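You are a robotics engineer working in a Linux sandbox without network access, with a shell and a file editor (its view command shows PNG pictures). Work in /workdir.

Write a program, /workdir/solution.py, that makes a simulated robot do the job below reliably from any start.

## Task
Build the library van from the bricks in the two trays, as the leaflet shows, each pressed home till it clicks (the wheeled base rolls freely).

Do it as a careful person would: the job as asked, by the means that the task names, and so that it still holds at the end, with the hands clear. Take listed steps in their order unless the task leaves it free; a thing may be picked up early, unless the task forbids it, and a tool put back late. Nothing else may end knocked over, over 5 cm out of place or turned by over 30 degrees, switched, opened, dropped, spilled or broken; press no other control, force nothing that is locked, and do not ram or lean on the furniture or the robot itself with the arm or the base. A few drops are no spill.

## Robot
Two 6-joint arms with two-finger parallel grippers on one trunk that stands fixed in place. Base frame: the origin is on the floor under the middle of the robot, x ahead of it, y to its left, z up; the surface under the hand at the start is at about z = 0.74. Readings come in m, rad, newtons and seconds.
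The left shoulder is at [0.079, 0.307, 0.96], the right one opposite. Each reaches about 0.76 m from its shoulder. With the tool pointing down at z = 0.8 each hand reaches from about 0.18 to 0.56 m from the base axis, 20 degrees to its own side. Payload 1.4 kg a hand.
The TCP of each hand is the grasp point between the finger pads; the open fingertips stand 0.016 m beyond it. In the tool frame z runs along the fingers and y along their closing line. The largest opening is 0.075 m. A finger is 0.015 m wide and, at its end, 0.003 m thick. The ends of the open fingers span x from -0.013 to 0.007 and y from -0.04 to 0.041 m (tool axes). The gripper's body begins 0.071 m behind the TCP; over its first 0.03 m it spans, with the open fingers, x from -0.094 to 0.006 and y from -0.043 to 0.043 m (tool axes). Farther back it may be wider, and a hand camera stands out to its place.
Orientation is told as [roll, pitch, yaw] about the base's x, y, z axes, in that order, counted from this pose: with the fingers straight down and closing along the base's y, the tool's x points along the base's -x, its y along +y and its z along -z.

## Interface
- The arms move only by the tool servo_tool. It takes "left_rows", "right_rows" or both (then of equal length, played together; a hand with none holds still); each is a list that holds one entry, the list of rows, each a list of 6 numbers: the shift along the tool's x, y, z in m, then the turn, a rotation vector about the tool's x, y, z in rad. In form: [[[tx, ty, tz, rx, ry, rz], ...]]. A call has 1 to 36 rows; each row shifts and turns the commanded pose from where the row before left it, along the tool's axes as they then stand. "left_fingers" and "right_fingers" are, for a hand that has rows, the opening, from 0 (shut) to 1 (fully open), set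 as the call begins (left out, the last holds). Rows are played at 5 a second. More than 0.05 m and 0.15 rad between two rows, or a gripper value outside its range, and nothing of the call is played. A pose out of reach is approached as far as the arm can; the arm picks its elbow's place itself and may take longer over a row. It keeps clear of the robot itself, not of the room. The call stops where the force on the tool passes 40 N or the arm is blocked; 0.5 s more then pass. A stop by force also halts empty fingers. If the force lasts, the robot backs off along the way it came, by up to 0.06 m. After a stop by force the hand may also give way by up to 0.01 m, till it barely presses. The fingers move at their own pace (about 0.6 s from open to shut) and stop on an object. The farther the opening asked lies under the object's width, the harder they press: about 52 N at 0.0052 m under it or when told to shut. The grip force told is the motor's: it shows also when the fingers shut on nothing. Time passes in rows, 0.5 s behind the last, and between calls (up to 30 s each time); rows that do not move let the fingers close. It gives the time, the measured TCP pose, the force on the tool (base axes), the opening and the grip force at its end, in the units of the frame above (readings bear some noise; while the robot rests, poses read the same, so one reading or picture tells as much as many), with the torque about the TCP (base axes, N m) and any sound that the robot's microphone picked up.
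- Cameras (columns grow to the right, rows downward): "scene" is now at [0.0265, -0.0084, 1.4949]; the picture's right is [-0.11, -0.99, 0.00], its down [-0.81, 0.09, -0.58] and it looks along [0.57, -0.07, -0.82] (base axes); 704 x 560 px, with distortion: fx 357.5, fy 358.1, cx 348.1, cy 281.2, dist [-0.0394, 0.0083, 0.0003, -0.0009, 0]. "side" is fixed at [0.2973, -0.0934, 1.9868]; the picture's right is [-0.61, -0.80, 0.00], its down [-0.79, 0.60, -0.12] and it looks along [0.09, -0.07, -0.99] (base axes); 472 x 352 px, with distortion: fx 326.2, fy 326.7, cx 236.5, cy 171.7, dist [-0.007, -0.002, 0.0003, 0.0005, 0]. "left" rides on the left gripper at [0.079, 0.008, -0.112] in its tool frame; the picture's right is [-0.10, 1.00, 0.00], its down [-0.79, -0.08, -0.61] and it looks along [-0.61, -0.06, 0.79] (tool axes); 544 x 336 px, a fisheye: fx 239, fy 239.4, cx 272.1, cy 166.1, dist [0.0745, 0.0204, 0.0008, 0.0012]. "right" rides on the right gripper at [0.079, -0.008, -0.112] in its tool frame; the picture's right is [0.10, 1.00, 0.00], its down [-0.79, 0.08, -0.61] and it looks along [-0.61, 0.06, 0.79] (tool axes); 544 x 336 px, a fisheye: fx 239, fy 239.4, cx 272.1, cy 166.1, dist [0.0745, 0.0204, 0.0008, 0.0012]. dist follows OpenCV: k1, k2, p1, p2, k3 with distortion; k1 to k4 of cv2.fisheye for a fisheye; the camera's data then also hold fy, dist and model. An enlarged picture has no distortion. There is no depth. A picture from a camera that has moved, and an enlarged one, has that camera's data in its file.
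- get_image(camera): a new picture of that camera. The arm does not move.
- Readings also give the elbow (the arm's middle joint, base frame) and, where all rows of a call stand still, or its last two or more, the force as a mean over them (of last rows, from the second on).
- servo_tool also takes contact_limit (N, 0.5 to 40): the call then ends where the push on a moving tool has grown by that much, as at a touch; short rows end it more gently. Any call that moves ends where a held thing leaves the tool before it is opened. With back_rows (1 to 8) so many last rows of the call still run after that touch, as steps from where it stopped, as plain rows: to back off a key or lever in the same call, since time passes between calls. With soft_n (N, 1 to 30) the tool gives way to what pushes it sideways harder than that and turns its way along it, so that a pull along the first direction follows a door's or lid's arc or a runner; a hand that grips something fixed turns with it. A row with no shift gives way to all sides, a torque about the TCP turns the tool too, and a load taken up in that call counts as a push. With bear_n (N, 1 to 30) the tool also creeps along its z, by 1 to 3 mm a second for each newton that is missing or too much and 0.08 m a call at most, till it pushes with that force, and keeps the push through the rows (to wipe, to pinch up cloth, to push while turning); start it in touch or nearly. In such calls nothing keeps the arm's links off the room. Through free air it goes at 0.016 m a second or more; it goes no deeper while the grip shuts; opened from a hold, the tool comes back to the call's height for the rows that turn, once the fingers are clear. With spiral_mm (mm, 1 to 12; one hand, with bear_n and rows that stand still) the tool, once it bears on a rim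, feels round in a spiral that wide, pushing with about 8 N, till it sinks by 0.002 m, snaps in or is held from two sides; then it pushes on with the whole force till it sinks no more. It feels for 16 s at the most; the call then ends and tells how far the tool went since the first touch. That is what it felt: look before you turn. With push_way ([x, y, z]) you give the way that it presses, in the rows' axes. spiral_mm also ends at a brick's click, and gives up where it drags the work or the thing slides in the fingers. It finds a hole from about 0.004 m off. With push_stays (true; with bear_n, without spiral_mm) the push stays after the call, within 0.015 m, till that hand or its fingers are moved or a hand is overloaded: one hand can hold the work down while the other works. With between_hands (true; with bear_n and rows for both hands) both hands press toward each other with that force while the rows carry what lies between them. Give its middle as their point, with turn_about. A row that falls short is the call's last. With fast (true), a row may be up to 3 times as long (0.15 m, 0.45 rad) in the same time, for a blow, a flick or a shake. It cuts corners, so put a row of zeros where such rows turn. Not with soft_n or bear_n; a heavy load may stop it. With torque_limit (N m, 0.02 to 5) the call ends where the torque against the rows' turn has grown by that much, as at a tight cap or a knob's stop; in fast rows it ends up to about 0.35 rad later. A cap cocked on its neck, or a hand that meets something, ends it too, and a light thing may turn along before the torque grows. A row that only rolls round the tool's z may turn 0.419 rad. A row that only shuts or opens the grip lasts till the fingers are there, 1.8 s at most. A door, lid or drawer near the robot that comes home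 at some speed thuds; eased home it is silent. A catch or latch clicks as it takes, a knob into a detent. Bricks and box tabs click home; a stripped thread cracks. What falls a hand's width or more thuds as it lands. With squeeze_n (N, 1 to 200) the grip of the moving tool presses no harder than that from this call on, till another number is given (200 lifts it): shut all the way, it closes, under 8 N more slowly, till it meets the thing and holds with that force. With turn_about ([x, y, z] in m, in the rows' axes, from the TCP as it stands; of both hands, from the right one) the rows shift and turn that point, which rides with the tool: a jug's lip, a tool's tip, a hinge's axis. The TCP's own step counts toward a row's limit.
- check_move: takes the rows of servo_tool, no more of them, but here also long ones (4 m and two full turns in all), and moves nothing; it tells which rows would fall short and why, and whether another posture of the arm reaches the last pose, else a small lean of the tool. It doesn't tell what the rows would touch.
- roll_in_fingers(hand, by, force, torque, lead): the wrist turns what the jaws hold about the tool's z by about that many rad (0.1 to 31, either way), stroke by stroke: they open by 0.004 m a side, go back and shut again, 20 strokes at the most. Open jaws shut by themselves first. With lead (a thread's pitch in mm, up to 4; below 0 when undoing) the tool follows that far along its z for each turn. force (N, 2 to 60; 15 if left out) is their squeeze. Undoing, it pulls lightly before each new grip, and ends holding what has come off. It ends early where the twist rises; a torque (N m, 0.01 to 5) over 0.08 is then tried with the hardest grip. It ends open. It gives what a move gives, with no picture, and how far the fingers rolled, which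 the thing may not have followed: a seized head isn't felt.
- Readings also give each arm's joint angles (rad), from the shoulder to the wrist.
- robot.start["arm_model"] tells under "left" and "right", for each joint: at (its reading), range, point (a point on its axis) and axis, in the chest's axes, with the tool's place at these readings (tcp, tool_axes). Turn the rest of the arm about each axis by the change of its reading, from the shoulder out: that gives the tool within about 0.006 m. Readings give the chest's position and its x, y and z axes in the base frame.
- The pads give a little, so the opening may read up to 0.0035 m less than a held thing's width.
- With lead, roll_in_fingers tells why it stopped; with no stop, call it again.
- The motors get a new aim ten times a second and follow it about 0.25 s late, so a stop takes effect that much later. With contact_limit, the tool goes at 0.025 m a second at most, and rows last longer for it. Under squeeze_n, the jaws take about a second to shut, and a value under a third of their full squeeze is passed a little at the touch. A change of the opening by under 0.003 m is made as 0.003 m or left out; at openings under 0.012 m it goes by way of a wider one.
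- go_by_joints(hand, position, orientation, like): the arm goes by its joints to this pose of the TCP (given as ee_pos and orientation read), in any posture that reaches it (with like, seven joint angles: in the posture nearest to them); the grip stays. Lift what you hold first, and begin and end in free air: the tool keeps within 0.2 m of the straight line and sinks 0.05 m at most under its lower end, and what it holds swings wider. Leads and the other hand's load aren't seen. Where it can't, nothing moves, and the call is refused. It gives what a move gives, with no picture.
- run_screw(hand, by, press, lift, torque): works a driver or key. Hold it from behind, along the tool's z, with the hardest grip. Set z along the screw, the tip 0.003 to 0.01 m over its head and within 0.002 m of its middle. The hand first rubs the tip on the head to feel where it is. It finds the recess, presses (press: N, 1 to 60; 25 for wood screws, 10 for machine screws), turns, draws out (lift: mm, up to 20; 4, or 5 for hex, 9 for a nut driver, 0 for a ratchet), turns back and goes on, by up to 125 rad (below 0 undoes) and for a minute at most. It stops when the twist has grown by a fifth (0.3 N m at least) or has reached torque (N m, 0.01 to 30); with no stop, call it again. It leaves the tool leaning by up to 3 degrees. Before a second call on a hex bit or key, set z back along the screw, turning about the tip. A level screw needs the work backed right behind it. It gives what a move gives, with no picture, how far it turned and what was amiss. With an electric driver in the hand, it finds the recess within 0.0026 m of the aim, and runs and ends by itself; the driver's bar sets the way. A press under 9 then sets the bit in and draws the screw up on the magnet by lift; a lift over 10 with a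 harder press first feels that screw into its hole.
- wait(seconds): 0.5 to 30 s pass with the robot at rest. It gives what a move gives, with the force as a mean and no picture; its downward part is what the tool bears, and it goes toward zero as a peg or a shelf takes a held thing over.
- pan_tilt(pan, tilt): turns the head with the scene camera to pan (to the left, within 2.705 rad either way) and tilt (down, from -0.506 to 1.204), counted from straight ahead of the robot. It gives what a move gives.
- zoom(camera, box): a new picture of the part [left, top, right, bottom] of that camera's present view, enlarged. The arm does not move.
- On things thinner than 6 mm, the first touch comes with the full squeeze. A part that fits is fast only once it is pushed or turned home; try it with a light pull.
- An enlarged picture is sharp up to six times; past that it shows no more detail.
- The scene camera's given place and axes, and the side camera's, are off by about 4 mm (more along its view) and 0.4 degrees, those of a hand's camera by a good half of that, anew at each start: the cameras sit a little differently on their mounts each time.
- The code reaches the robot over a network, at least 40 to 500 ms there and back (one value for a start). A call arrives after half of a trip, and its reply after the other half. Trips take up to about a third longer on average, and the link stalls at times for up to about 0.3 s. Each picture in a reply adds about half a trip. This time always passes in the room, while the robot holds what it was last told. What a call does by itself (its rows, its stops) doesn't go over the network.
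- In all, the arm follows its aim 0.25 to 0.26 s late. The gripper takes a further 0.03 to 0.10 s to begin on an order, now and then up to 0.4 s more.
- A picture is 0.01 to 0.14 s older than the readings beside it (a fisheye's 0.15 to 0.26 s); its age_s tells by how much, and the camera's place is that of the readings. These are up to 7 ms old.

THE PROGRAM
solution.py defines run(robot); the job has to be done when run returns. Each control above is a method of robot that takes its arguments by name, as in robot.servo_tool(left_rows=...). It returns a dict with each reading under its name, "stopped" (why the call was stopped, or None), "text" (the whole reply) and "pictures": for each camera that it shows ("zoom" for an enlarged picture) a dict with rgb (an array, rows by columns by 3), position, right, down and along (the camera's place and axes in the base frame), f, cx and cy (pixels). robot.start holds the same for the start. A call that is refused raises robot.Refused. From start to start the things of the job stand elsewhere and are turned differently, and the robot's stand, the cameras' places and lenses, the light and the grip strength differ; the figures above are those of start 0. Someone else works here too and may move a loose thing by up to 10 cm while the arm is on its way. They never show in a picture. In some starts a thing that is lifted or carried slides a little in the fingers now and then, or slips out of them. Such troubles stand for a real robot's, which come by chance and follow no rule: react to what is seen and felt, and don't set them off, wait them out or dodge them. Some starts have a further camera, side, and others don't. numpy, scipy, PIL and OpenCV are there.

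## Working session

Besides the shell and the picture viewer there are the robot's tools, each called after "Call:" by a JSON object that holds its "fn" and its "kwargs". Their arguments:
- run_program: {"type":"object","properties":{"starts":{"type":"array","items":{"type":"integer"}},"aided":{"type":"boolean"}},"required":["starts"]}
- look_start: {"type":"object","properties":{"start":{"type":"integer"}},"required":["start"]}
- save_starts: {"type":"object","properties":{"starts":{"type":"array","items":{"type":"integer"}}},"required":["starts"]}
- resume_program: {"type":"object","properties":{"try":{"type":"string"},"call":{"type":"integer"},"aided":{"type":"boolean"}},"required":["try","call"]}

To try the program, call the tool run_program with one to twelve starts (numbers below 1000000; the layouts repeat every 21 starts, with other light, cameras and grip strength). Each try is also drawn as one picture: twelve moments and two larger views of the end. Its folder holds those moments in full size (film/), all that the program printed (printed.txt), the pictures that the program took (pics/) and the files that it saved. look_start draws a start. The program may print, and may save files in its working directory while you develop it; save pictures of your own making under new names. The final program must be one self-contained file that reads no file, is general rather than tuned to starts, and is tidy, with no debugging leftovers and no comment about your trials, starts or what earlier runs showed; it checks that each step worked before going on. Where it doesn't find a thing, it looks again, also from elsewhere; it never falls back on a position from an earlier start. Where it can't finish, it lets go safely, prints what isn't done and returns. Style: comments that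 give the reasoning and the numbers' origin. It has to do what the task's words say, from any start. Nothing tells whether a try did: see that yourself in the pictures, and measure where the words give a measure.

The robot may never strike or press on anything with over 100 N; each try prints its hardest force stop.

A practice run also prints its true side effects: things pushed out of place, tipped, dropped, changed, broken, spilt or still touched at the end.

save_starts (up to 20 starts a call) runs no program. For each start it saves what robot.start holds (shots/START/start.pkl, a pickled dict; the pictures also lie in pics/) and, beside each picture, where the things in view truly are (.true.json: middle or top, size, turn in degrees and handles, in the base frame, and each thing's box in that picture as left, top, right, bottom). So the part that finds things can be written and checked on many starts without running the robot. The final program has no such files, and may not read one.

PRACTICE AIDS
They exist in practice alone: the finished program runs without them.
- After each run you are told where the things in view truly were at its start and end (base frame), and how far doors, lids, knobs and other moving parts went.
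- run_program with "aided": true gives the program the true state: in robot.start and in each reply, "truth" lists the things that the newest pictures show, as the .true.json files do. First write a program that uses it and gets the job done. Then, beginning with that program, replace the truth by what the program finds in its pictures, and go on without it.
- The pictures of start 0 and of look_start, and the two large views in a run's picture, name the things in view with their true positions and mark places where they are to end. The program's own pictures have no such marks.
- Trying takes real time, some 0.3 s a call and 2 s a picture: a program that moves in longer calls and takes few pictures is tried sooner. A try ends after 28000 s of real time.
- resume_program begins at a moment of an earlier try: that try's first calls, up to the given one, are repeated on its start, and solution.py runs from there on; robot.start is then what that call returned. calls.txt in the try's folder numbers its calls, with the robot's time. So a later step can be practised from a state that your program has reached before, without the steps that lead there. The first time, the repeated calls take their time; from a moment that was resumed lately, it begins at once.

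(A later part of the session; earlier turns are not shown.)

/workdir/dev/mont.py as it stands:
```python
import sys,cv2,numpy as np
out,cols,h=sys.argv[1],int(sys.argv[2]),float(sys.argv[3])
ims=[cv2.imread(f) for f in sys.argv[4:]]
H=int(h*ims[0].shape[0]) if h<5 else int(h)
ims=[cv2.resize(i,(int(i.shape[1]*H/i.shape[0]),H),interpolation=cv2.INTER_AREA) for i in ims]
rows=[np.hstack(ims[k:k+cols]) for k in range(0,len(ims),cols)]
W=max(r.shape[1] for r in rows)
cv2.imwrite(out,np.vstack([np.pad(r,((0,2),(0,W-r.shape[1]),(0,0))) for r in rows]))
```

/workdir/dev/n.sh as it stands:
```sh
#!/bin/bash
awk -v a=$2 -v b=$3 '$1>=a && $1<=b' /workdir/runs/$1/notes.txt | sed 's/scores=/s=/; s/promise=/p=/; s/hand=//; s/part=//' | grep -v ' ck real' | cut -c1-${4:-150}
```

Call:
{"fn": "run_program", "kwargs": {"starts": [184,181,187,188,172,176]}}

```text
start 184: the program ran to its end; ended at 4095 s after 2207 calls; force stops 1, the hardest at 40 N; side effects: none; picture: runs/062_start184/film.png
truly, at the start (base frame, m): black wheeled base middle [0.534, -0.041, 0.758], turned 73.0 degrees; teal two-by-four brick middle [0.604, -0.231, 0.752], turned 96.0 degrees; teal two-by-four brick middle [0.444, -0.198, 0.752], turned 51.0 degrees; teal two-by-four brick middle [0.453, 0.207, 0.758], turned 64.0 degrees; teal two-by-four sloped brick middle [0.664, -0.168, 0.752], turned -172.0 degrees; red one-by-two brick middle [0.659, 0.029, 0.752], turned 22.0 degrees; yellow one-by-two brick middle [0.403, 0.125, 0.758], turned 164.0 degrees; blue one-by-two brick middle [0.635, 0.195, 0.758], turned -94.0 degrees; green one-by-two brick middle [0.539, -0.519, 0.758], turned 91.0 degrees; purple one-by-two brick middle [0.359, -0.108, 0.752], turned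 -73.0 degrees; orange one-by-two brick middle [0.491, 0.429, 0.752], turned 44.0 degrees; white one-by-two window frame middle [0.411, -0.518, 0.767], turned -171.0 degrees; white one-by-two window frame middle [0.646, -0.387, 0.767], turned 82.0 degrees; white one-by-four window frame middle [0.521, -0.18, 0.761], turned -148.0 degrees; white one-by-four window frame middle [0.342, -0.207, 0.761], turned 172.0 degrees; teal two-by-four building plate middle [0.316, 0.139, 0.745], turned 81.0 degrees
truly, at the end (base frame, m): black wheeled base middle [0.406, -0.219, 0.758], turned 109.0 degrees; teal two-by-four brick middle [0.401, -0.204, 0.784], turned -161.0 degrees; teal two-by-four brick middle [0.432, -0.244, 0.784], turned 109.0 degrees; teal two-by-four brick middle [0.402, -0.255, 0.784], turned -71.0 degrees; teal two-by-four sloped brick middle [0.39, -0.174, 0.784], turned 109.0 degrees; red one-by-two brick middle [0.419, -0.257, 0.803], turned -161.0 degrees; yellow one-by-two brick middle [0.429, -0.224, 0.803], turned -155.0 degrees; blue one-by-two brick middle [0.357, -0.103, 0.752], turned 165.0 degrees; green one-by-two brick middle [0.542, -0.522, 0.758], turned 90.0 degrees; purple one-by-two brick middle [0.343, -0.296, 0.752], turned 135.0 degrees; orange one-by-two brick middle [0.491, 0.429, 0.752], turned 44.0 degrees; white one-by-two window frame middle [0.414, -0.52, 0.767], turned -171.0 degrees; white one-by-two window frame middle [0.65, -0.39, 0.767], turned 82.0 degrees; white one-by-four window frame middle [0.493, -0.149, 0.761], turned 14.0 degrees; white one-by-four window frame middle [0.423, -0.423, 0.767], turned 150.0 degrees; teal two-by-four building plate middle [0.316, 0.139, 0.745], turned 81.0 degrees
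Starting the step anew: the teal brick 2x4 has to be taken in another way.
Starting the step anew: the blue brick 1x2 does not find its studs.
Starting the step anew: the blue brick 1x2 does not find its studs.
Starting the step anew: the blue brick 1x2 does not find its studs.
Starting the step anew: the blue brick 1x2 does not find its studs.
Starting the step anew: the blue brick 1x2 does not find its studs.
Starting the step anew: the blue brick 1x2 does not find its studs.
Starting the step anew: the blue brick 1x2 does not find its studs.
Starting the step anew: the blue brick 1x2 does not find its studs.
Starting the step anew: the blue brick 1x2 does not find its studs.
Not done: the blue brick 1x2 at (-0.5, 0) is not mounted.
Not done: the green brick 1x2 at (-2.5, 0) is not mounted.
Not done: the purple brick 1x2 at (-1.5, 0) is not mounted.
Not done: the orange brick 1x2 at (-0.5, 0) is not mounted.
Not done: the white window 1x2 at (1, 1.5) is not mounted.
Not done: the white window 1x2 at (1, -1.5) is not mounted.
Not done: the white window 1x4 at (2.5, 0) is not mounted.
Not done: the white window 1x4 at (-3.5, 0) is not mounted.
Not done: the teal plate 2x4 at (-2, 1) is not mounted.
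Not done: the teal plate 2x4 at (-2, -1) is not mounted.
Not done: the white plate 3x4 at (1.5, 0) is not mounted.
Not done: the yellow slope 2x2 at (-1, 0) is not mounted.
Not done: the orange round 1x1 at (1.5, -0.5) is not mounted.
Not done: the yellow slope 2x2 at (-3, 0) is not mounted.

start 181: the program ran to its end; ended at 2850 s after 1314 calls; force stops 0; side effects: none; picture: runs/062_start181/film.png
truly, at the start (base frame, m): black wheeled base middle [0.485, -0.04, 0.758], turned 132.0 degrees; teal two-by-four brick middle [0.359, -0.564, 0.752], turned -157.0 degrees; teal two-by-four brick middle [0.369, -0.426, 0.758], turned -104.0 degrees; teal two-by-four brick middle [0.337, -0.059, 0.752], turned 37.0 degrees; teal two-by-four sloped brick middle [0.482, -0.176, 0.752], turned 46.0 degrees; red one-by-two brick middle [0.501, 0.189, 0.758], turned 96.0 degrees; yellow one-by-two brick middle [0.41, 0.24, 0.758], turned -33.0 degrees; blue one-by-two brick middle [0.372, 0.033, 0.752], turned -56.0 degrees; green one-by-two brick middle [0.556, -0.303, 0.758], turned -35.0 degrees; purple one-by-two brick middle [0.429, -0.477, 0.758], turned -8.0 degrees; orange one-by-two brick middle [0.292, 0.072, 0.752], turned 13.0 degrees; white one-by-two window frame middle [0.289, 0.034, 0.761], turned 2.0 degrees; white one-by-two window frame middle [0.438, -0.325, 0.767], turned 25.0 degrees; white one-by-four window frame middle [0.514, -0.363, 0.767], turned 27.0 degrees; white one-by-four window frame middle [0.365, -0.135, 0.761], turned -134.0 degrees; teal two-by-four building plate middle [0.377, 0.426, 0.745], turned 77.0 degrees
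truly, at the end (base frame, m): black wheeled base middle [0.36, -0.116, 0.758], turned 128.0 degrees; teal two-by-four brick middle [0.367, -0.151, 0.784], turned -52.0 degrees; teal two-by-four brick middle [0.392, -0.132, 0.784], turned -52.0 degrees; teal two-by-four brick middle [0.35, -0.103, 0.784], turned 38.0 degrees; teal two-by-four sloped brick middle [0.331, -0.078, 0.784], turned 128.0 degrees; red one-by-two brick middle [0.385, -0.148, 0.803], turned 38.0 degrees; yellow one-by-two brick middle [0.372, -0.132, 0.805], turned -142.0 degrees; blue one-by-two brick middle [0.372, 0.033, 0.752], turned -56.0 degrees; green one-by-two brick middle [0.556, -0.303, 0.758], turned -35.0 degrees; purple one-by-two brick middle [0.429, -0.477, 0.758], turned -8.0 degrees; orange one-by-two brick middle [0.292, 0.072, 0.752], turned 13.0 degrees; white one-by-two window frame middle [0.289, 0.034, 0.761], turned 2.0 degrees; white one-by-two window frame middle [0.438, -0.325, 0.767], turned 25.0 degrees; white one-by-four window frame middle [0.514, -0.363, 0.767], turned 27.0 degrees; white one-by-four window frame middle [0.392, -0.279, 0.767], turned -121.0 degrees; teal two-by-four building plate middle [0.377, 0.426, 0.745], turned 77.0 degrees
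Starting the step anew: the yellow brick 1x2 is not where it was.
Starting the step anew: no yellow brick 1x2 is to be seen.
Starting the step anew: no yellow brick 1x2 is to be seen.
Starting the step anew: no yellow brick 1x2 is to be seen.
Starting the step anew: no yellow brick 1x2 is to be seen.
Starting the step anew: no yellow brick 1x2 is to be seen.
Starting the step anew: no yellow brick 1x2 is to be seen.
Starting the step anew: no yellow brick 1x2 is to be seen.
Starting the step anew: no yellow brick 1x2 is to be seen.
Not done: the yellow brick 1x2 at (-1.5, 0) is not mounted.
Not done: the blue brick 1x2 at (-0.5, 0) is not mounted.
Not done: the green brick 1x2 at (-2.5, 0) is not mounted.
Not done: the purple brick 1x2 at (-1.5, 0) is not mounted.
Not done: the orange brick 1x2 at (-0.5, 0) is not mounted.
Not done: the white window 1x2 at (1, 1.5) is not mounted.
Not done: the white window 1x2 at (1, -1.5) is not mounted.
Not done: the white window 1x4 at (2.5, 0) is not mounted.
Not done: the white window 1x4 at (-3.5, 0) is not mounted.
Not done: the teal plate 2x4 at (-2, 1) is not mounted.
Not done: the teal plate 2x4 at (-2, -1) is not mounted.
Not done: the white plate 3x4 at (1.5, 0) is not mounted.
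Not done: the yellow slope 2x2 at (-1, 0) is not mounted.
Not done: the orange round 1x1 at (1.5, -0.5) is not mounted.
Not done: the yellow slope 2x2 at (-3, 0) is not mounted.

start 187: the program ran to its end; ended at 6027 s after 3027 calls; force stops 0; side effects: van is still touched; picture: runs/062_start187/film.png
truly, at the start (base frame, m): black wheeled base middle [0.55, -0.121, 0.758], turned -151.0 degrees; teal two-by-four brick middle [0.445, -0.599, 0.752], turned -154.0 degrees; teal two-by-four brick middle [0.363, -0.159, 0.752], turned -97.0 degrees; teal two-by-four brick middle [0.643, 0.401, 0.752], turned 25.0 degrees; teal two-by-four sloped brick middle [0.496, -0.387, 0.758], turned -163.0 degrees; red one-by-two brick middle [0.28, -0.001, 0.752], turned 160.0 degrees; yellow one-by-two brick middle [0.431, 0.157, 0.758], turned -107.0 degrees; blue one-by-two brick middle [0.574, 0.287, 0.758], turned 58.0 degrees; green one-by-two brick middle [0.571, -0.401, 0.758], turned -67.0 degrees; purple one-by-two brick middle [0.572, -0.334, 0.758], turned -126.0 degrees; orange one-by-two brick middle [0.433, 0.088, 0.758], turned -8.0 degrees; white one-by-two window frame middle [0.334, -0.523, 0.767], turned 171.0 degrees; white one-by-two window frame middle [0.407, -0.414, 0.767], turned 136.0 degrees; white one-by-four window frame middle [0.454, -0.23, 0.761], turned 24.0 degrees; white one-by-four window frame middle [0.294, -0.203, 0.761], turned 56.0 degrees; teal two-by-four building plate middle [0.556, 0.184, 0.751], turned 122.0 degrees
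truly, at the end (base frame, m): black wheeled base middle [0.404, -0.195, 0.758], turned 125.0 degrees; teal two-by-four brick middle [0.399, -0.16, 0.784], turned -55.0 degrees; teal two-by-four brick middle [0.372, -0.178, 0.784], turned 125.0 degrees; teal two-by-four brick middle [0.413, -0.209, 0.784], turned 35.0 degrees; teal two-by-four sloped brick middle [0.431, -0.235, 0.784], turned -55.0 degrees; red one-by-two brick middle [0.244, -0.136, 0.748], turned -120.0 degrees; yellow one-by-two brick middle [0.39, -0.176, 0.803], turned -145.0 degrees; blue one-by-two brick middle [0.399, -0.189, 0.803], turned -145.0 degrees; green one-by-two brick middle [0.261, -0.145, 0.748], turned 60.0 degrees; purple one-by-two brick middle [0.39, -0.176, 0.822], turned -145.0 degrees; orange one-by-two brick middle [0.399, -0.189, 0.822], turned 35.0 degrees; white one-by-two window frame middle [0.433, -0.195, 0.813], turned 125.0 degrees; white one-by-two window frame middle [0.393, -0.222, 0.813], turned 124.0 degrees; white one-by-four window frame middle [0.426, -0.228, 0.812], turned 35.0 degrees; white one-by-four window frame middle [0.372, -0.149, 0.813], turned -145.0 degrees; teal two-by-four building plate middle [0.399, -0.16, 0.835], turned -55.0 degrees
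No click was heard from the teal slope 2x4 at (3, 0), but it has been pressed and sits flush.
Starting the step anew: the purple brick 1x2 lies otherwise than was thought.
Starting the step anew: the black base is not where it was.
Starting the step anew: the black base is not where it was.
Starting the step anew: the black base is not where it was.
Starting the step anew: the white window 1x4 is not where it was.
Starting the step anew: the teal plate 2x4 has to be taken in another way.
Starting the step anew: the teal plate 2x4 does not sit in the fingers as it should.
No click was heard from the teal plate 2x4 at (-2, 1), but it has been pressed and sits flush.
Starting the step anew: the orange round 1x1 is not where it was.
Starting the step anew: no orange round 1x1 is to be seen.
Starting the step anew: no orange round 1x1 is to be seen.
Starting the step anew: no orange round 1x1 is to be seen.
Starting the step anew: no orange round 1x1 is to be seen.
Starting the step anew: no orange round 1x1 is to be seen.
Starting the step anew: no orange round 1x1 is to be seen.
Starting the step anew: no orange round 1x1 is to be seen.
Starting the step anew: no orange round 1x1 is to be seen.
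Not done: the orange round 1x1 at (1.5, -0.5) is not mounted.
Not done: the yellow slope 2x2 at (-3, 0) is not mounted.

start 188: the program ran to its end; ended at 2395 s after 1287 calls; force stops 0; side effects: none; picture: runs/062_start188/film.png
truly, at the start (base frame, m): black wheeled base middle [0.496, 0.027, 0.758], turned -176.0 degrees; teal two-by-four brick middle [0.35, -0.466, 0.752], turned -52.0 degrees; teal two-by-four brick middle [0.445, -0.197, 0.758], turned -44.0 degrees; teal two-by-four brick middle [0.373, 0.301, 0.758], turned -109.0 degrees; teal two-by-four sloped brick middle [0.475, 0.136, 0.752], turned 27.0 degrees; red one-by-two brick middle [0.578, 0.25, 0.758], turned -120.0 degrees; yellow one-by-two brick middle [0.405, 0.111, 0.752], turned 30.0 degrees; blue one-by-two brick middle [0.532, 0.234, 0.758], turned -166.0 degrees; green one-by-two brick middle [0.469, -0.33, 0.758], turned -46.0 degrees; purple one-by-two brick middle [0.344, -0.085, 0.752], turned 79.0 degrees; orange one-by-two brick middle [0.408, 0.429, 0.758], turned 27.0 degrees; white one-by-two window frame middle [0.428, -0.27, 0.767], turned -104.0 degrees; white one-by-two window frame middle [0.356, -0.24, 0.767], turned 76.0 degrees; white one-by-four window frame middle [0.612, -0.227, 0.767], turned -136.0 degrees; white one-by-four window frame middle [0.336, 0.039, 0.761], turned 23.0 degrees; teal two-by-four building plate middle [0.563, 0.549, 0.745], turned -95.0 degrees
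truly, at the end (base frame, m): black wheeled base middle [0.339, 0.089, 0.758], turned -125.0 degrees; teal two-by-four brick middle [0.334, 0.054, 0.784], turned 55.0 degrees; teal two-by-four brick middle [0.349, 0.102, 0.784], turned 145.0 degrees; teal two-by-four brick middle [0.308, 0.072, 0.784], turned -125.0 degrees; teal two-by-four sloped brick middle [0.367, 0.128, 0.784], turned 55.0 degrees; red one-by-two brick middle [0.316, 0.056, 0.803], turned -35.0 degrees; yellow one-by-two brick middle [0.325, 0.069, 0.803], turned 145.0 degrees; blue one-by-two brick middle [0.335, 0.082, 0.803], turned 145.0 degrees; green one-by-two brick middle [0.316, 0.056, 0.822], turned 144.0 degrees; purple one-by-two brick middle [0.325, 0.069, 0.822], turned 145.0 degrees; orange one-by-two brick middle [0.335, 0.082, 0.822], turned 145.0 degrees; white one-by-two window frame middle [0.368, 0.088, 0.812], turned -125.0 degrees; white one-by-two window frame middle [0.329, 0.116, 0.812], turned 54.0 degrees; white one-by-four window frame middle [0.307, 0.043, 0.813], turned -35.0 degrees; white one-by-four window frame middle [0.362, 0.121, 0.813], turned 145.0 degrees; teal two-by-four building plate middle [0.334, 0.054, 0.835], turned -125.0 degrees
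Starting the step anew: the orange round 1x1 lies otherwise than was thought.

start 172: the program ran to its end; ended at 3895 s after 1863 calls; force stops 0; side effects: none; picture: runs/062_start172/film.png
truly, at the start (base frame, m): black wheeled base middle [0.548, -0.062, 0.758], turned 174.0 degrees; teal two-by-four brick middle [0.602, -0.461, 0.758], turned 32.0 degrees; teal two-by-four brick middle [0.564, -0.173, 0.752], turned 98.0 degrees; teal two-by-four brick middle [0.288, 0.106, 0.752], turned -153.0 degrees; teal two-by-four sloped brick middle [0.295, -0.425, 0.752], turned -170.0 degrees; red one-by-two brick middle [0.543, 0.444, 0.752], turned -97.0 degrees; yellow one-by-two brick middle [0.609, 0.309, 0.758], turned 178.0 degrees; blue one-by-two brick middle [0.502, 0.18, 0.758], turned -134.0 degrees; green one-by-two brick middle [0.418, -0.148, 0.752], turned -51.0 degrees; purple one-by-two brick middle [0.452, -0.441, 0.758], turned -59.0 degrees; orange one-by-two brick middle [0.635, 0.272, 0.758], turned -83.0 degrees; white one-by-two window frame middle [0.499, -0.182, 0.761], turned 59.0 degrees; white one-by-two window frame middle [0.261, -0.309, 0.761], turned 30.0 degrees; white one-by-four window frame middle [0.573, -0.334, 0.767], turned -8.0 degrees; white one-by-four window frame middle [0.605, -0.286, 0.767], turned -162.0 degrees; teal two-by-four building plate middle [0.367, 0.475, 0.745], turned 154.0 degrees
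truly, at the end (base frame, m): black wheeled base middle [0.336, -0.124, 0.758], turned -61.0 degrees; teal two-by-four brick middle [0.344, -0.138, 0.784], turned 29.0 degrees; teal two-by-four brick middle [0.335, -0.089, 0.784], turned -61.0 degrees; teal two-by-four brick middle [0.307, -0.104, 0.784], turned 119.0 degrees; teal two-by-four sloped brick middle [0.36, -0.166, 0.784], turned -61.0 degrees; red one-by-two brick middle [0.317, -0.089, 0.803], turned 29.0 degrees; yellow one-by-two brick middle [0.324, -0.103, 0.803], turned -151.0 degrees; blue one-by-two brick middle [0.332, -0.117, 0.803], turned -151.0 degrees; green one-by-two brick middle [0.317, -0.089, 0.822], turned 29.0 degrees; purple one-by-two brick middle [0.324, -0.103, 0.822], turned -151.0 degrees; orange one-by-two brick middle [0.332, -0.117, 0.822], turned 29.0 degrees; white one-by-two window frame middle [0.323, -0.15, 0.812], turned -61.0 degrees; white one-by-two window frame middle [0.365, -0.127, 0.813], turned -61.0 degrees; white one-by-four window frame middle [0.356, -0.159, 0.813], turned 29.0 degrees; white one-by-four window frame middle [0.309, -0.075, 0.812], turned 29.0 degrees; teal two-by-four building plate middle [0.334, -0.089, 0.835], turned 119.0 degrees
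Starting the step anew: the yellow brick 1x2 lies otherwise than was thought.
No click was heard from the white window 1x2 at (1, -1.5), but it has been pressed and sits flush.
No click was heard from the teal plate 2x4 at (-2, -1), but it has been pressed and sits flush.
No click was heard from the teal plate 2x4 at (-2, 1), but it has been pressed and sits flush.

start 176: the program ran to its end; ended at 3412 s after 1650 calls; force stops 0; side effects: none; picture: runs/062_start176/film.png
truly, at the start (base frame, m): black wheeled base middle [0.58, 0.006, 0.758], turned 165.0 degrees; teal two-by-four brick middle [0.553, -0.528, 0.752], turned -28.0 degrees; teal two-by-four brick middle [0.646, -0.339, 0.758], turned -79.0 degrees; teal two-by-four brick middle [0.609, 0.338, 0.758], turned -76.0 degrees; teal two-by-four sloped brick middle [0.43, 0.005, 0.752], turned -179.0 degrees; red one-by-two brick middle [0.68, 0.4, 0.758], turned -156.0 degrees; yellow one-by-two brick middle [0.575, 0.253, 0.758], turned -77.0 degrees; blue one-by-two brick middle [0.374, 0.374, 0.752], turned 158.0 degrees; green one-by-two brick middle [0.432, -0.215, 0.758], turned 148.0 degrees; purple one-by-two brick middle [0.431, -0.354, 0.758], turned 78.0 degrees; orange one-by-two brick middle [0.56, 0.407, 0.758], turned 169.0 degrees; white one-by-two window frame middle [0.531, -0.088, 0.761], turned 141.0 degrees; white one-by-two window frame middle [0.361, -0.37, 0.761], turned 89.0 degrees; white one-by-four window frame middle [0.576, -0.32, 0.767], turned -174.0 degrees; white one-by-four window frame middle [0.701, 0.011, 0.761], turned -57.0 degrees; teal two-by-four building plate middle [0.595, 0.133, 0.745], turned -115.0 degrees
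truly, at the end (base frame, m): black wheeled base middle [0.474, -0.306, 0.764], turned -86.0 degrees; teal two-by-four brick middle [0.456, -0.275, 0.79], turned 94.0 degrees; teal two-by-four brick middle [0.475, -0.322, 0.79], turned -176.0 degrees; teal two-by-four brick middle [0.488, -0.273, 0.79], turned 94.0 degrees; teal two-by-four sloped brick middle [0.478, -0.354, 0.79], turned -86.0 degrees; red one-by-two brick middle [0.471, -0.266, 0.809], turned -176.0 degrees; yellow one-by-two brick middle [0.472, -0.282, 0.809], turned -176.0 degrees; blue one-by-two brick middle [0.477, -0.32, 0.809], turned -176.0 degrees; green one-by-two brick middle [0.411, -0.108, 0.752], turned 136.0 degrees; purple one-by-two brick middle [0.381, -0.42, 0.752], turned 17.0 degrees; orange one-by-two brick middle [0.56, 0.407, 0.758], turned 169.0 degrees; white one-by-two window frame middle [0.531, -0.088, 0.761], turned 141.0 degrees; white one-by-two window frame middle [0.361, -0.37, 0.761], turned 89.0 degrees; white one-by-four window frame middle [0.578, -0.32, 0.767], turned -174.0 degrees; white one-by-four window frame middle [0.701, 0.011, 0.761], turned -57.0 degrees; teal two-by-four building plate middle [0.595, 0.133, 0.745], turned -115.0 degrees
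Starting the step anew: the teal slope 2x4 is not where it was.
No click was heard from the yellow brick 1x2 at (-1.5, 0), but it has been pressed and sits flush.
Starting the step anew: the blue brick 1x2 is not where it was.
Starting the step anew: the black base is not where it was.
Starting the step anew: the black base is not where it was.
Starting the step anew: the black base is not where it was.
Starting the step anew: the black base is not where it was.
Starting the step anew: no blue brick 1x2 is to be seen.
Starting the step anew: the black base is not where it was.
Starting the step anew: the black base is not where it was.
Starting the step anew: the black base is not where it was.
Not done: the blue brick 1x2 at (-0.5, 0) is not mounted.
Not done: the green brick 1x2 at (-2.5, 0) is not mounted.
Not done: the purple brick 1x2 at (-1.5, 0) is not mounted.
Not done: the orange brick 1x2 at (-0.5, 0) is not mounted.
Not done: the white window 1x2 at (1, -1.5) is not mounted.
Not done: the white window 1x2 at (1, 1.5) is not mounted.
Not done: the white window 1x4 at (2.5, 0) is not mounted.
Not done: the white window 1x4 at (-3.5, 0) is not mounted.
Not done: the teal plate 2x4 at (-2, -1) is not mounted.
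Not done: the teal plate 2x4 at (-2, 1) is not mounted.
Not done: the white plate 3x4 at (1.5, 0) is not mounted.
Not done: the yellow slope 2x2 at (-1, 0) is not mounted.
Not done: the orange round 1x1 at (1.5, -0.5) is not mounted.
Not done: the yellow slope 2x2 at (-3, 0) is not mounted.
```

```bash
cd /workdir && python dev/build.py && for s in 184 181 176 172 188 187; do echo "== $s"; bash dev/n.sh 062_start$s 0 4000 | grep -E "FAKED|WITHHELD|JUDGED|SIGHT|TROUBLE|STOPPED|STUCK|pop|thud" | cut -c1-125 | sed 's/slot=//; s/what=//' | awk '{k=$0; sub(/^[0-9]+ /,"",k); if(k!=p) print; p=k}'; done
```

```text
/workdir/solution.py 2863 lines
== 184
137 TROUBLE the teal brick 2x4 has to be taken in another way
220 FAKED teal brick 2x4 at (1, 0) spot=[-0.101 -1.78]
296 SIGHT teal brick 2x4 at (1, 0) off=3.07 s=[0.649 0.57]
299 SIGHT teal brick 2x4 at (1, 0) off=1.66 s=[0.613 0.531]
302 SIGHT teal brick 2x4 at (1, 0) off=1.24 s=[0.529 0.487]
302 JUDGED teal brick 2x4 at (1, 0) kept=False true=[]
573 FAKED yellow brick 1x2 at (-1.5, 0) spot=[0.095 -1.6]
583 HEARD pop
665 STOPPED why=stopped in row 12 (right hand): the force on the tool passed its limit at 40 N (the readings are from after t
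749 HEARD pop
937 TROUBLE the blue brick 1x2 does not find its studs
== 181
375 FAKED yellow brick 1x2 at (-1.5, 0) spot=[0.13 -1.72]
421 SIGHT yellow brick 1x2 at (-1.5, 0) off=4.53 s=[0.158 0.466]
425 SIGHT yellow brick 1x2 at (-1.5, 0) off=0.469 s=[0.242 0.577]
428 SIGHT yellow brick 1x2 at (-1.5, 0) off=5.86 s=[0.191 0.5]
428 JUDGED yellow brick 1x2 at (-1.5, 0) kept=False true=[]
431 TROUBLE the yellow brick 1x2 is not where it was
541 TROUBLE no yellow brick 1x2 is to be seen
== 176
189 FAKED teal brick 2x4 at (-2, 1) spot=[0.0691 1.38]
263 SIGHT teal brick 2x4 at (-2, 1) off=3.09 s=[0.662 0.556]
266 SIGHT teal brick 2x4 at (-2, 1) off=3.86 s=[0.643 0.55]
269 SIGHT teal brick 2x4 at (-2, 1) off=2.58 s=[0.593 0.507]
269 JUDGED teal brick 2x4 at (-2, 1) kept=False true=[]
429 TROUBLE the teal slope 2x4 is not where it was
563 FAKED red brick 1x2 at (-2.5, 0) spot=[-0.966 1.43]
610 SIGHT red brick 1x2 at (-2.5, 0) off=5.26 s=[0.236 0.563]
613 SIGHT red brick 1x2 at (-2.5, 0) off=6.79 s=[0.213 0.529]
616 SIGHT red brick 1x2 at (-2.5, 0) off=2.66 s=[0.189 0.555]
616 JUDGED red brick 1x2 at (-2.5, 0) kept=False true=[]
703 HEARD pop
906 FAKED yellow brick 1x2 at (-1.5, 0) spot=[-0.0585 -1.43]
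916 WITHHELD
950 SIGHT yellow brick 1x2 at (-1.5, 0) off=0.0362 s=[0.666 0.571]
953 SIGHT yellow brick 1x2 at (-1.5, 0) off=0.0657 s=[0.667 0.56]
953 JUDGED yellow brick 1x2 at (-1.5, 0) kept=True true=['click']
1007 FAKED blue brick 1x2 at (-0.5, 0) spot=[-0.153 -1.77]
1051 SIGHT blue brick 1x2 at (-0.5, 0) off=6.27 s=[0.17 0.51]
1054 SIGHT blue brick 1x2 at (-0.5, 0) off=3.65 s=[0.21 0.425]
1057 SIGHT blue brick 1x2 at (-0.5, 0) off=0.579 s=[0.114 0.46]
1057 JUDGED blue brick 1x2 at (-0.5, 0) kept=False true=[]
1060 TROUBLE the blue brick 1x2 is not where it was
1127 TROUBLE the black base is not where it was
1442 TROUBLE no blue brick 1x2 is to be seen
1509 TROUBLE the black base is not where it was
== 172
117 FAKED teal brick 2x4 at (-2, -1) spot=[-1.56 0.15]
189 SIGHT teal brick 2x4 at (-2, -1) off=0.818 s=[0.646 0.449]
192 SIGHT teal brick 2x4 at (-2, -1) off=2.79 s=[0.656 0.453]
195 SIGHT teal brick 2x4 at (-2, -1) off=3.27 s=[0.584 0.401]
195 JUDGED teal brick 2x4 at (-2, -1) kept=False true=[]
566 FAKED yellow brick 1x2 at (-1.5, 0) spot=[0.0591 -1.6]
608 SIGHT yellow brick 1x2 at (-1.5, 0) off=7.2 s=[0.257 0.498]
611 SIGHT yellow brick 1x2 at (-1.5, 0) off=5.75 s=[0.272 0.501]
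614 SIGHT yellow brick 1x2 at (-1.5, 0) off=5.14 s=[0.241 0.483]
614 JUDGED yellow brick 1x2 at (-1.5, 0) kept=False true=[]
617 TROUBLE the yellow brick 1x2 lies otherwise than was thought
1030 WITHHELD
1066 SIGHT white window 1x2 at (1, -1.5) off=0.474 s=[0.63 0.509]
1069 SIGHT white window 1x2 at (1, -1.5) off=0.19 s=[0.549 0.484]
1069 JUDGED white window 1x2 at (1, -1.5) kept=True true=['click']
1328 WITHHELD
1378 SIGHT teal plate 2x4 at (-2, -1) off=0.132 s=[0.621 0.476]
1381 SIGHT teal plate 2x4 at (-2, -1) off=0.11 s=[0.6 0.482]
1381 JUDGED teal plate 2x4 at (-2, -1) kept=True true=['click']
1462 WITHHELD
1508 SIGHT teal plate 2x4 at (-2, 1) off=0.096 s=[0.611 0.503]
1511 SIGHT teal plate 2x4 at (-2, 1) off=0.128 s=[0.633 0.453]
1511 JUDGED teal plate 2x4 at (-2, 1) kept=True true=['click']
1752 FAKED yellow slope 2x2 at (-3, 0) spot=[-0.564 0.0338]
1796 SIGHT yellow slope 2x2 at (-3, 0) off=1.74 s=[0.413 0.535]
1799 SIGHT yellow slope 2x2 at (-3, 0) off=1.62 s=[0.215 0.48]
1802 SIGHT yellow slope 2x2 at (-3, 0) off=2.53 s=[0.381 0.526]
1802 JUDGED yellow slope 2x2 at (-3, 0) kept=False true=[]
== 188
231 FAKED teal brick 2x4 at (1, 0) spot=[0.149 -1.11]
714 FAKED white window 1x4 at (2.5, 0) spot=[0.042 -1.62]
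762 SIGHT white window 1x4 at (2.5, 0) off=4.61 s=[0.598 0.465]
766 SIGHT white window 1x4 at (2.5, 0) off=3.62 s=[0.584 0.478]
769 SIGHT white window 1x4 at (2.5, 0) off=2 s=[0.635 0.495]
769 JUDGED white window 1x4 at (2.5, 0) kept=False true=[]
826 HEARD pop
1152 FAKED orange round 1x1 at (1.5, -0.5) spot=[1.86 0.307]
1170 SIGHT orange round 1x1 at (1.5, -0.5) off=5.46 s=[0.134 0.435]
1174 SIGHT orange round 1x1 at (1.5, -0.5) off=6.07 s=[0.246 0.402]
1177 SIGHT orange round 1x1 at (1.5, -0.5) off=5.61 s=[0.0687 0.471]
1177 JUDGED orange round 1x1 at (1.5, -0.5) kept=False true=[]
1179 TROUBLE the orange round 1x1 lies otherwise than was thought
== 187
303 FAKED teal slope 2x4 at (3, 0) spot=[1.14 -0.0216]
349 SIGHT teal slope 2x4 at (3, 0) off=0.11 s=[0.556 0.588]
352 SIGHT teal slope 2x4 at (3, 0) off=0.127 s=[0.604 0.558]
352 JUDGED teal slope 2x4 at (3, 0) kept=True true=[]
646 FAKED purple brick 1x2 at (-1.5, 0) spot=[0.169 -1.73]
692 SIGHT purple brick 1x2 at (-1.5, 0) off=0.733 s=[0.14 0.469]
695 SIGHT purple brick 1x2 at (-1.5, 0) off=6.61 s=[0.165 0.469]
698 SIGHT purple brick 1x2 at (-1.5, 0) off=0.916 s=[0.2 0.428]
698 JUDGED purple brick 1x2 at (-1.5, 0) kept=False true=[]
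701 TROUBLE the purple brick 1x2 lies otherwise than was thought
715 HEARD pop, pop, pop, click, thud
725 TROUBLE the black base is not where it was
1132 FAKED orange brick 1x2 at (-0.5, 0) spot=[-0.159 -1.39]
1208 HEARD pop
1235 TROUBLE the black base is not where it was
1370 FAKED white window 1x4 at (-3.5, 0) spot=[0.226 1.98]
1416 SIGHT white window 1x4 at (-3.5, 0) off=6.54 s=[0.161 0.405]
1419 SIGHT white window 1x4 at (-3.5, 0) off=4.98 s=[0.146 0.392]
1422 SIGHT white window 1x4 at (-3.5, 0) off=3.13 s=[0.103 0.397]
1422 JUDGED white window 1x4 at (-3.5, 0) kept=False true=[]
1425 TROUBLE the white window 1x4 is not where it was
1662 FAKED teal plate 2x4 at (-2, 1) spot=[-0.0987 1.79]
1722 SIGHT teal plate 2x4 at (-2, 1) off=0.973 s=[0.0747 0.481]
1725 SIGHT teal plate 2x4 at (-2, 1) off=0.568 s=[0.0742 0.449]
1728 SIGHT teal plate 2x4 at (-2, 1) off=1.76 s=[0.0915 0.421]
1728 JUDGED teal plate 2x4 at (-2, 1) kept=False true=[]
1730 TROUBLE the teal plate 2x4 has to be taken in another way
1738 HEARD pop
1740 TROUBLE the teal plate 2x4 does not sit in the fingers as it should
1847 WITHHELD
1913 SIGHT teal plate 2x4 at (-2, 1) off=0.00927 s=[0.613 0.551]
1916 SIGHT teal plate 2x4 at (-2, 1) off=0.0627 s=[0.626 0.505]
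1916 JUDGED teal plate 2x4 at (-2, 1) kept=True true=['click']
2026 FAKED yellow slope 2x2 at (-1, 0) spot=[-0.532 1.16]
2114 FAKED orange round 1x1 at (1.5, -0.5) spot=[2.23 0.351]
2127 HEARD thud, thud
2134 SIGHT orange round 1x1 at (1.5, -0.5) off=5.43 s=[0.0694 0.554]
2137 SIGHT orange round 1x1 at (1.5, -0.5) off=4.28 s=[0.0835 0.471]
2140 SIGHT orange round 1x1 at (1.5, -0.5) off=5.08 s=[0.112 0.411]
2140 JUDGED orange round 1x1 at (1.5, -0.5) kept=False true=[]
2144 TROUBLE the orange round 1x1 is not where it was
2254 TROUBLE no orange round 1x1 is to be seen
```

```bash
cd /workdir && echo "rejected: $(cat runs/062*/notes.txt | grep -c 'kept=False'), kept: $(cat runs/062*/notes.txt | grep -c 'kept=True')"; bash dev/n.sh 062_start184 573 720 | grep -E "HEARD|LATCHED|FINISH" | cut -c1-70; echo; bash dev/n.sh 062_start187 296 349 | grep -vE "travel|over" | cut -c1-130; echo; echo "natural:"; for d in runs/0[2345]*; do [ -f $d/notes.txt ] && cat $d/notes.txt; done | grep -oE "LATCHED left=.*" | sort | uniq -c; grep -E "LATCHED left=[1-9]" runs/0[345]*/notes.txt | cut -c1-80
```

```text
rejected: 14, kept: 6
576 FINISH slot=yellow brick 1x2 at (-1.5, 0) at=[0.0 0.0 39.6 127.3 1
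583 HEARD what=pop
588 FINISH slot=red brick 1x2 at (-2.5, 0) at=[0.0 0.0 39.6 127.3 127.
597 HEARD what=click
602 FINISH slot=teal slope 2x4 at (3, 0) at=[-8.0 0.0 39.5 0.0 180.0 0
616 FINISH slot=teal brick 2x4 at (1, 0) at=[0.0 0.0 39.5 127.3 127.3 
628 FINISH slot=teal brick 2x4 at (-2, 1) at=[0.0 8.0 39.5 0.0 180.0 0
642 FINISH slot=teal brick 2x4 at (-2, -1) at=[0.0 -8.0 39.5 0.0 180.0
654 FINISH slot=yellow brick 1x2 at (-1.5, 0) at=[8.0 0.0 39.6 127.3 1
663 HEARD what=pop
668 FINISH slot=red brick 1x2 at (-2.5, 0) at=[8.0 0.0 39.6 127.3 127.
677 HEARD what=click
682 FINISH slot=teal slope 2x4 at (3, 0) at=[-8.0 16.0 39.5 0.0 180.0 
696 FINISH slot=teal brick 2x4 at (1, 0) at=[16.0 8.0 39.5 127.3 127.3
714 FINISH slot=teal brick 2x4 at (-2, 1) at=[16.0 8.0 39.5 0.0 180.0 

296 measure seen=[2.0 3.4 9.0 1.2 -0.3 0.1] s=[0.562 0.553] van=[-0.2 -0.7 0.1 -0.1 0.1 -0.0] force=[-0.9 0.1 -0.3]
296   land at at=[1.3 0.8 3.8 0.4 -0.1 0.1] p=0
298 measure seen=[1.7 2.2 9.0 0.9 -0.2 0.0] s=[0.569 0.552] van=[0.2 0.5 -0.1 0.1 -0.1 0.0] force=[0.2 0.1 -0.8]
298   land at at=[1.0 -0.5 3.8 0.1 0.0 0.0] p=0
300 measure seen=[1.8 2.6 9.0 1.1 -0.2 0.1] s=[0.57 0.55] van=[-0.1 -0.2 0.1 -0.0 0.0 -0.0] force=[-0.3 0.4 0]
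300   land at at=[1.1 -0.0 3.8 0.2 -0.0 0.1] p=1
303 FAKED slot=teal slope 2x4 at (3, 0) spot=[1.14 -0.0216]
303 SEATED
306 locate right black base score=0.498 miss=[5.7 -0.5 -0.6 -0.1 0.6 -0.4]
306 FINISH slot=teal slope 2x4 at (3, 0) at=[-8.0 0.0 39.5 0.0 180.0 0.0] opening=0.013
308 locate right black base score=0.501 miss=[-1.6 -0.6 0.7 -0.1 0.1 0.1]
310 locate right black base score=0.504 miss=[1.0 0.7 0.5 0.2 0.1 -0.1]
313   press n=27 force=[0.2 0.3 27.4]
314   press n=30 force=[1 1 29.4]
315   press n=33 force=[0.8 -0.1 32.6]
318 FINISH slot=teal slope 2x4 at (3, 0) at=[-8.0 16.0 39.5 0.0 180.0 0.0] opening=0.013
320 locate right black base score=0.547 miss=[2.0 -0.4 -0.7 0.0 -0.3 0.1]
322 locate right black base score=0.539 miss=[0.3 0.4 0.4 0.0 -0.0 -0.1]
324 locate right black base score=0.537 miss=[0.0 -0.2 0.3 -0.0 -0.1 -0.0]
327   press n=27 force=[-0.7 -0.7 28]
328   press n=30 force=[0.1 0.1 29.7]
329   press n=33 force=[0.9 -0.4 33.8]
332 FINISH slot=teal slope 2x4 at (3, 0) at=[-8.0 -16.0 39.5 0.0 180.0 0.0] opening=0.013
334 locate right black base score=0.57 miss=[-1.4 -0.3 -1.4 -0.2 0.1 0.0]
336 locate right black base score=0.555 miss=[1.3 0.7 1.3 0.1 0.0 -0.0]
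338 locate right black base score=0.564 miss=[-0.6 0.1 -0.1 0.1 0.1 -0.0]
341   press n=27 force=[-0.5 0.7 28.1]
342   press n=30 force=[-0.3 -0.1 30.3]
343   press n=33 force=[0 -0.2 33.2]
346 LATCHED left=1
348 locate right black base score=0.556 miss=[-2.6 -0.4 -0.8 0.1 -0.3 0.2]
349 SIGHT slot=teal slope 2x4 at (3, 0) off=0.11 s=[0.556 0.588]

natural:
      1 LATCHED left=-1
   1132 LATCHED left=0
     12 LATCHED left=1
      3 LATCHED left=2
runs/031_start75/notes.txt:623 LATCHED left=1
runs/032_start101/notes.txt:659 LATCHED left=1
runs/032_start101/notes.txt:1342 LATCHED left=1
runs/032_start101/notes.txt:1938 LATCHED left=2
runs/032_start101/notes.txt:2168 LATCHED left=2
runs/032_start101/notes.txt:2403 LATCHED left=2
runs/032_start102/notes.txt:1226 LATCHED left=1
runs/032_start102/notes.txt:1672 LATCHED left=1
runs/032_start102/notes.txt:1900 LATCHED left=1
runs/032_start102/notes.txt:2128 LATCHED left=1
runs/035_start129/notes.txt:1113 LATCHED left=1
runs/043_start128/notes.txt:1259 LATCHED left=1
runs/043_start134/notes.txt:1263 LATCHED left=1
runs/043_start140/notes.txt:856 LATCHED left=1
```

```bash
cd /workdir && for x in 035_start129:1113 043_start128:1259 043_start134:1263 043_start140:856; do r=${x%:*}; c=${x#*:}; echo "== $x: $(bash dev/n.sh $r 0 $c | grep -E 'MOUNT|HEARD|STUCK' | tac | sed '/MOUNT/q' | tac | cut -d' ' -f2- | sed 's/HEARD what=//' | tr '\n' ';')"; done; d=runs/062_start187/fits; python dev/mont.py /tmp/m.png 4 0.7 $d/0310.jpg $d/0320.jpg $d/0334.jpg $d/0349.jpg
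cat > solution.py <<'E'
import time
def run(robot):
    time.sleep(2)
    print('after a pause of 2 s, heard:', robot.wait(seconds=0.5).get('heard'))
E
```

```text
== 035_start129:1113: MOUNT slot=white window 1x4 at (-3.5, 0);pop;click;
== 043_start128:1259: MOUNT slot=teal plate 2x4 at (-2, -1);pop, click;
== 043_start134:1263: MOUNT slot=white window 1x4 at (-3.5, 0);pop;click;
== 043_start140:856: MOUNT slot=blue brick 1x2 at (-0.5, 0);pop;click;
```

View /tmp/m.png

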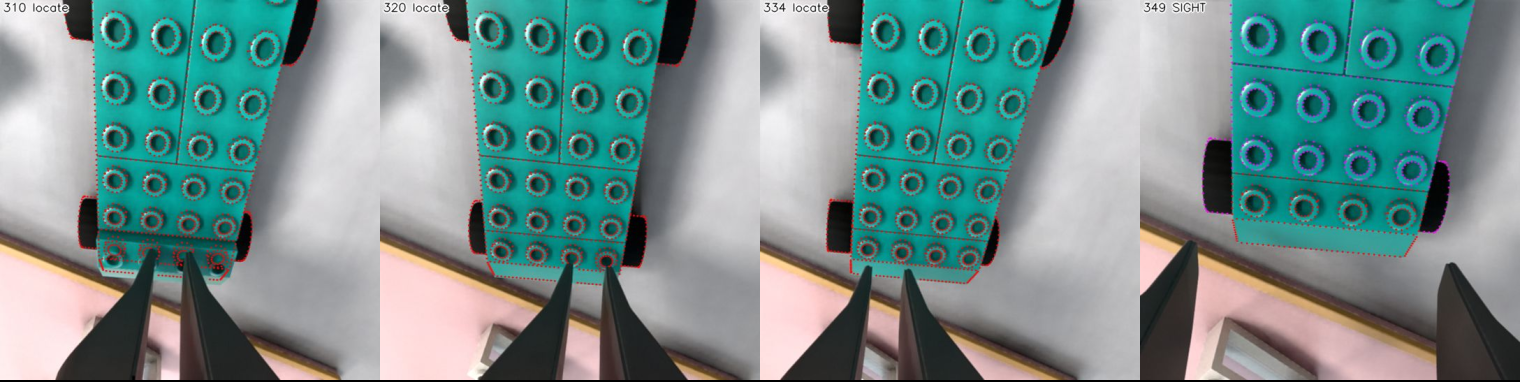

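Call:
{"fn": "resume_program", "kwargs": {"try": "056_start184", "call": 491}}

```text
start 184: the program ran to its end; ended at 977 s after 1 calls; force stops 0; side effects: van is still touched; picture: runs/063_start184/film.png
truly, at the start (base frame, m): black wheeled base middle [0.534, -0.041, 0.758], turned 73.0 degrees; teal two-by-four brick middle [0.604, -0.231, 0.752], turned 96.0 degrees; teal two-by-four brick middle [0.444, -0.198, 0.752], turned 51.0 degrees; teal two-by-four brick middle [0.453, 0.207, 0.758], turned 64.0 degrees; teal two-by-four sloped brick middle [0.664, -0.168, 0.752], turned -172.0 degrees; red one-by-two brick middle [0.659, 0.029, 0.752], turned 22.0 degrees; yellow one-by-two brick middle [0.403, 0.125, 0.758], turned 164.0 degrees; blue one-by-two brick middle [0.635, 0.195, 0.758], turned -94.0 degrees; green one-by-two brick middle [0.539, -0.519, 0.758], turned 91.0 degrees; purple one-by-two brick middle [0.359, -0.108, 0.752], turned -73.0 degrees; orange one-by-two brick middle [0.491, 0.429, 0.752], turned 44.0 degrees; white one-by-two window frame middle [0.411, -0.518, 0.767], turned -171.0 degrees; white one-by-two window frame middle [0.646, -0.387, 0.767], turned 82.0 degrees; white one-by-four window frame middle [0.521, -0.18, 0.761], turned -148.0 degrees; white one-by-four window frame middle [0.342, -0.207, 0.761], turned 172.0 degrees; teal two-by-four building plate middle [0.316, 0.139, 0.745], turned 81.0 degrees
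truly, at the end (base frame, m): black wheeled base middle [0.396, -0.184, 0.758], turned 111.0 degrees; teal two-by-four brick middle [0.391, -0.169, 0.784], turned 21.0 degrees; teal two-by-four brick middle [0.393, -0.219, 0.784], turned -69.0 degrees; teal two-by-four brick middle [0.423, -0.208, 0.784], turned 111.0 degrees; teal two-by-four sloped brick middle [0.38, -0.139, 0.784], turned 111.0 degrees; red one-by-two brick middle [0.41, -0.221, 0.803], turned 21.0 degrees; yellow one-by-two brick middle [0.405, -0.206, 0.803], turned -160.0 degrees; blue one-by-two brick middle [0.399, -0.191, 0.803], turned -161.0 degrees; green one-by-two brick middle [0.539, -0.519, 0.758], turned 91.0 degrees; purple one-by-two brick middle [0.328, -0.074, 0.752], turned -120.0 degrees; orange one-by-two brick middle [0.491, 0.429, 0.752], turned 44.0 degrees; white one-by-two window frame middle [0.411, -0.518, 0.767], turned -171.0 degrees; white one-by-two window frame middle [0.646, -0.387, 0.767], turned 82.0 degrees; white one-by-four window frame middle [0.495, -0.149, 0.761], turned -165.0 degrees; white one-by-four window frame middle [0.422, -0.422, 0.767], turned 150.0 degrees; teal two-by-four building plate middle [0.316, 0.139, 0.745], turned 81.0 degrees
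after a pause of 2 s, heard: click
```

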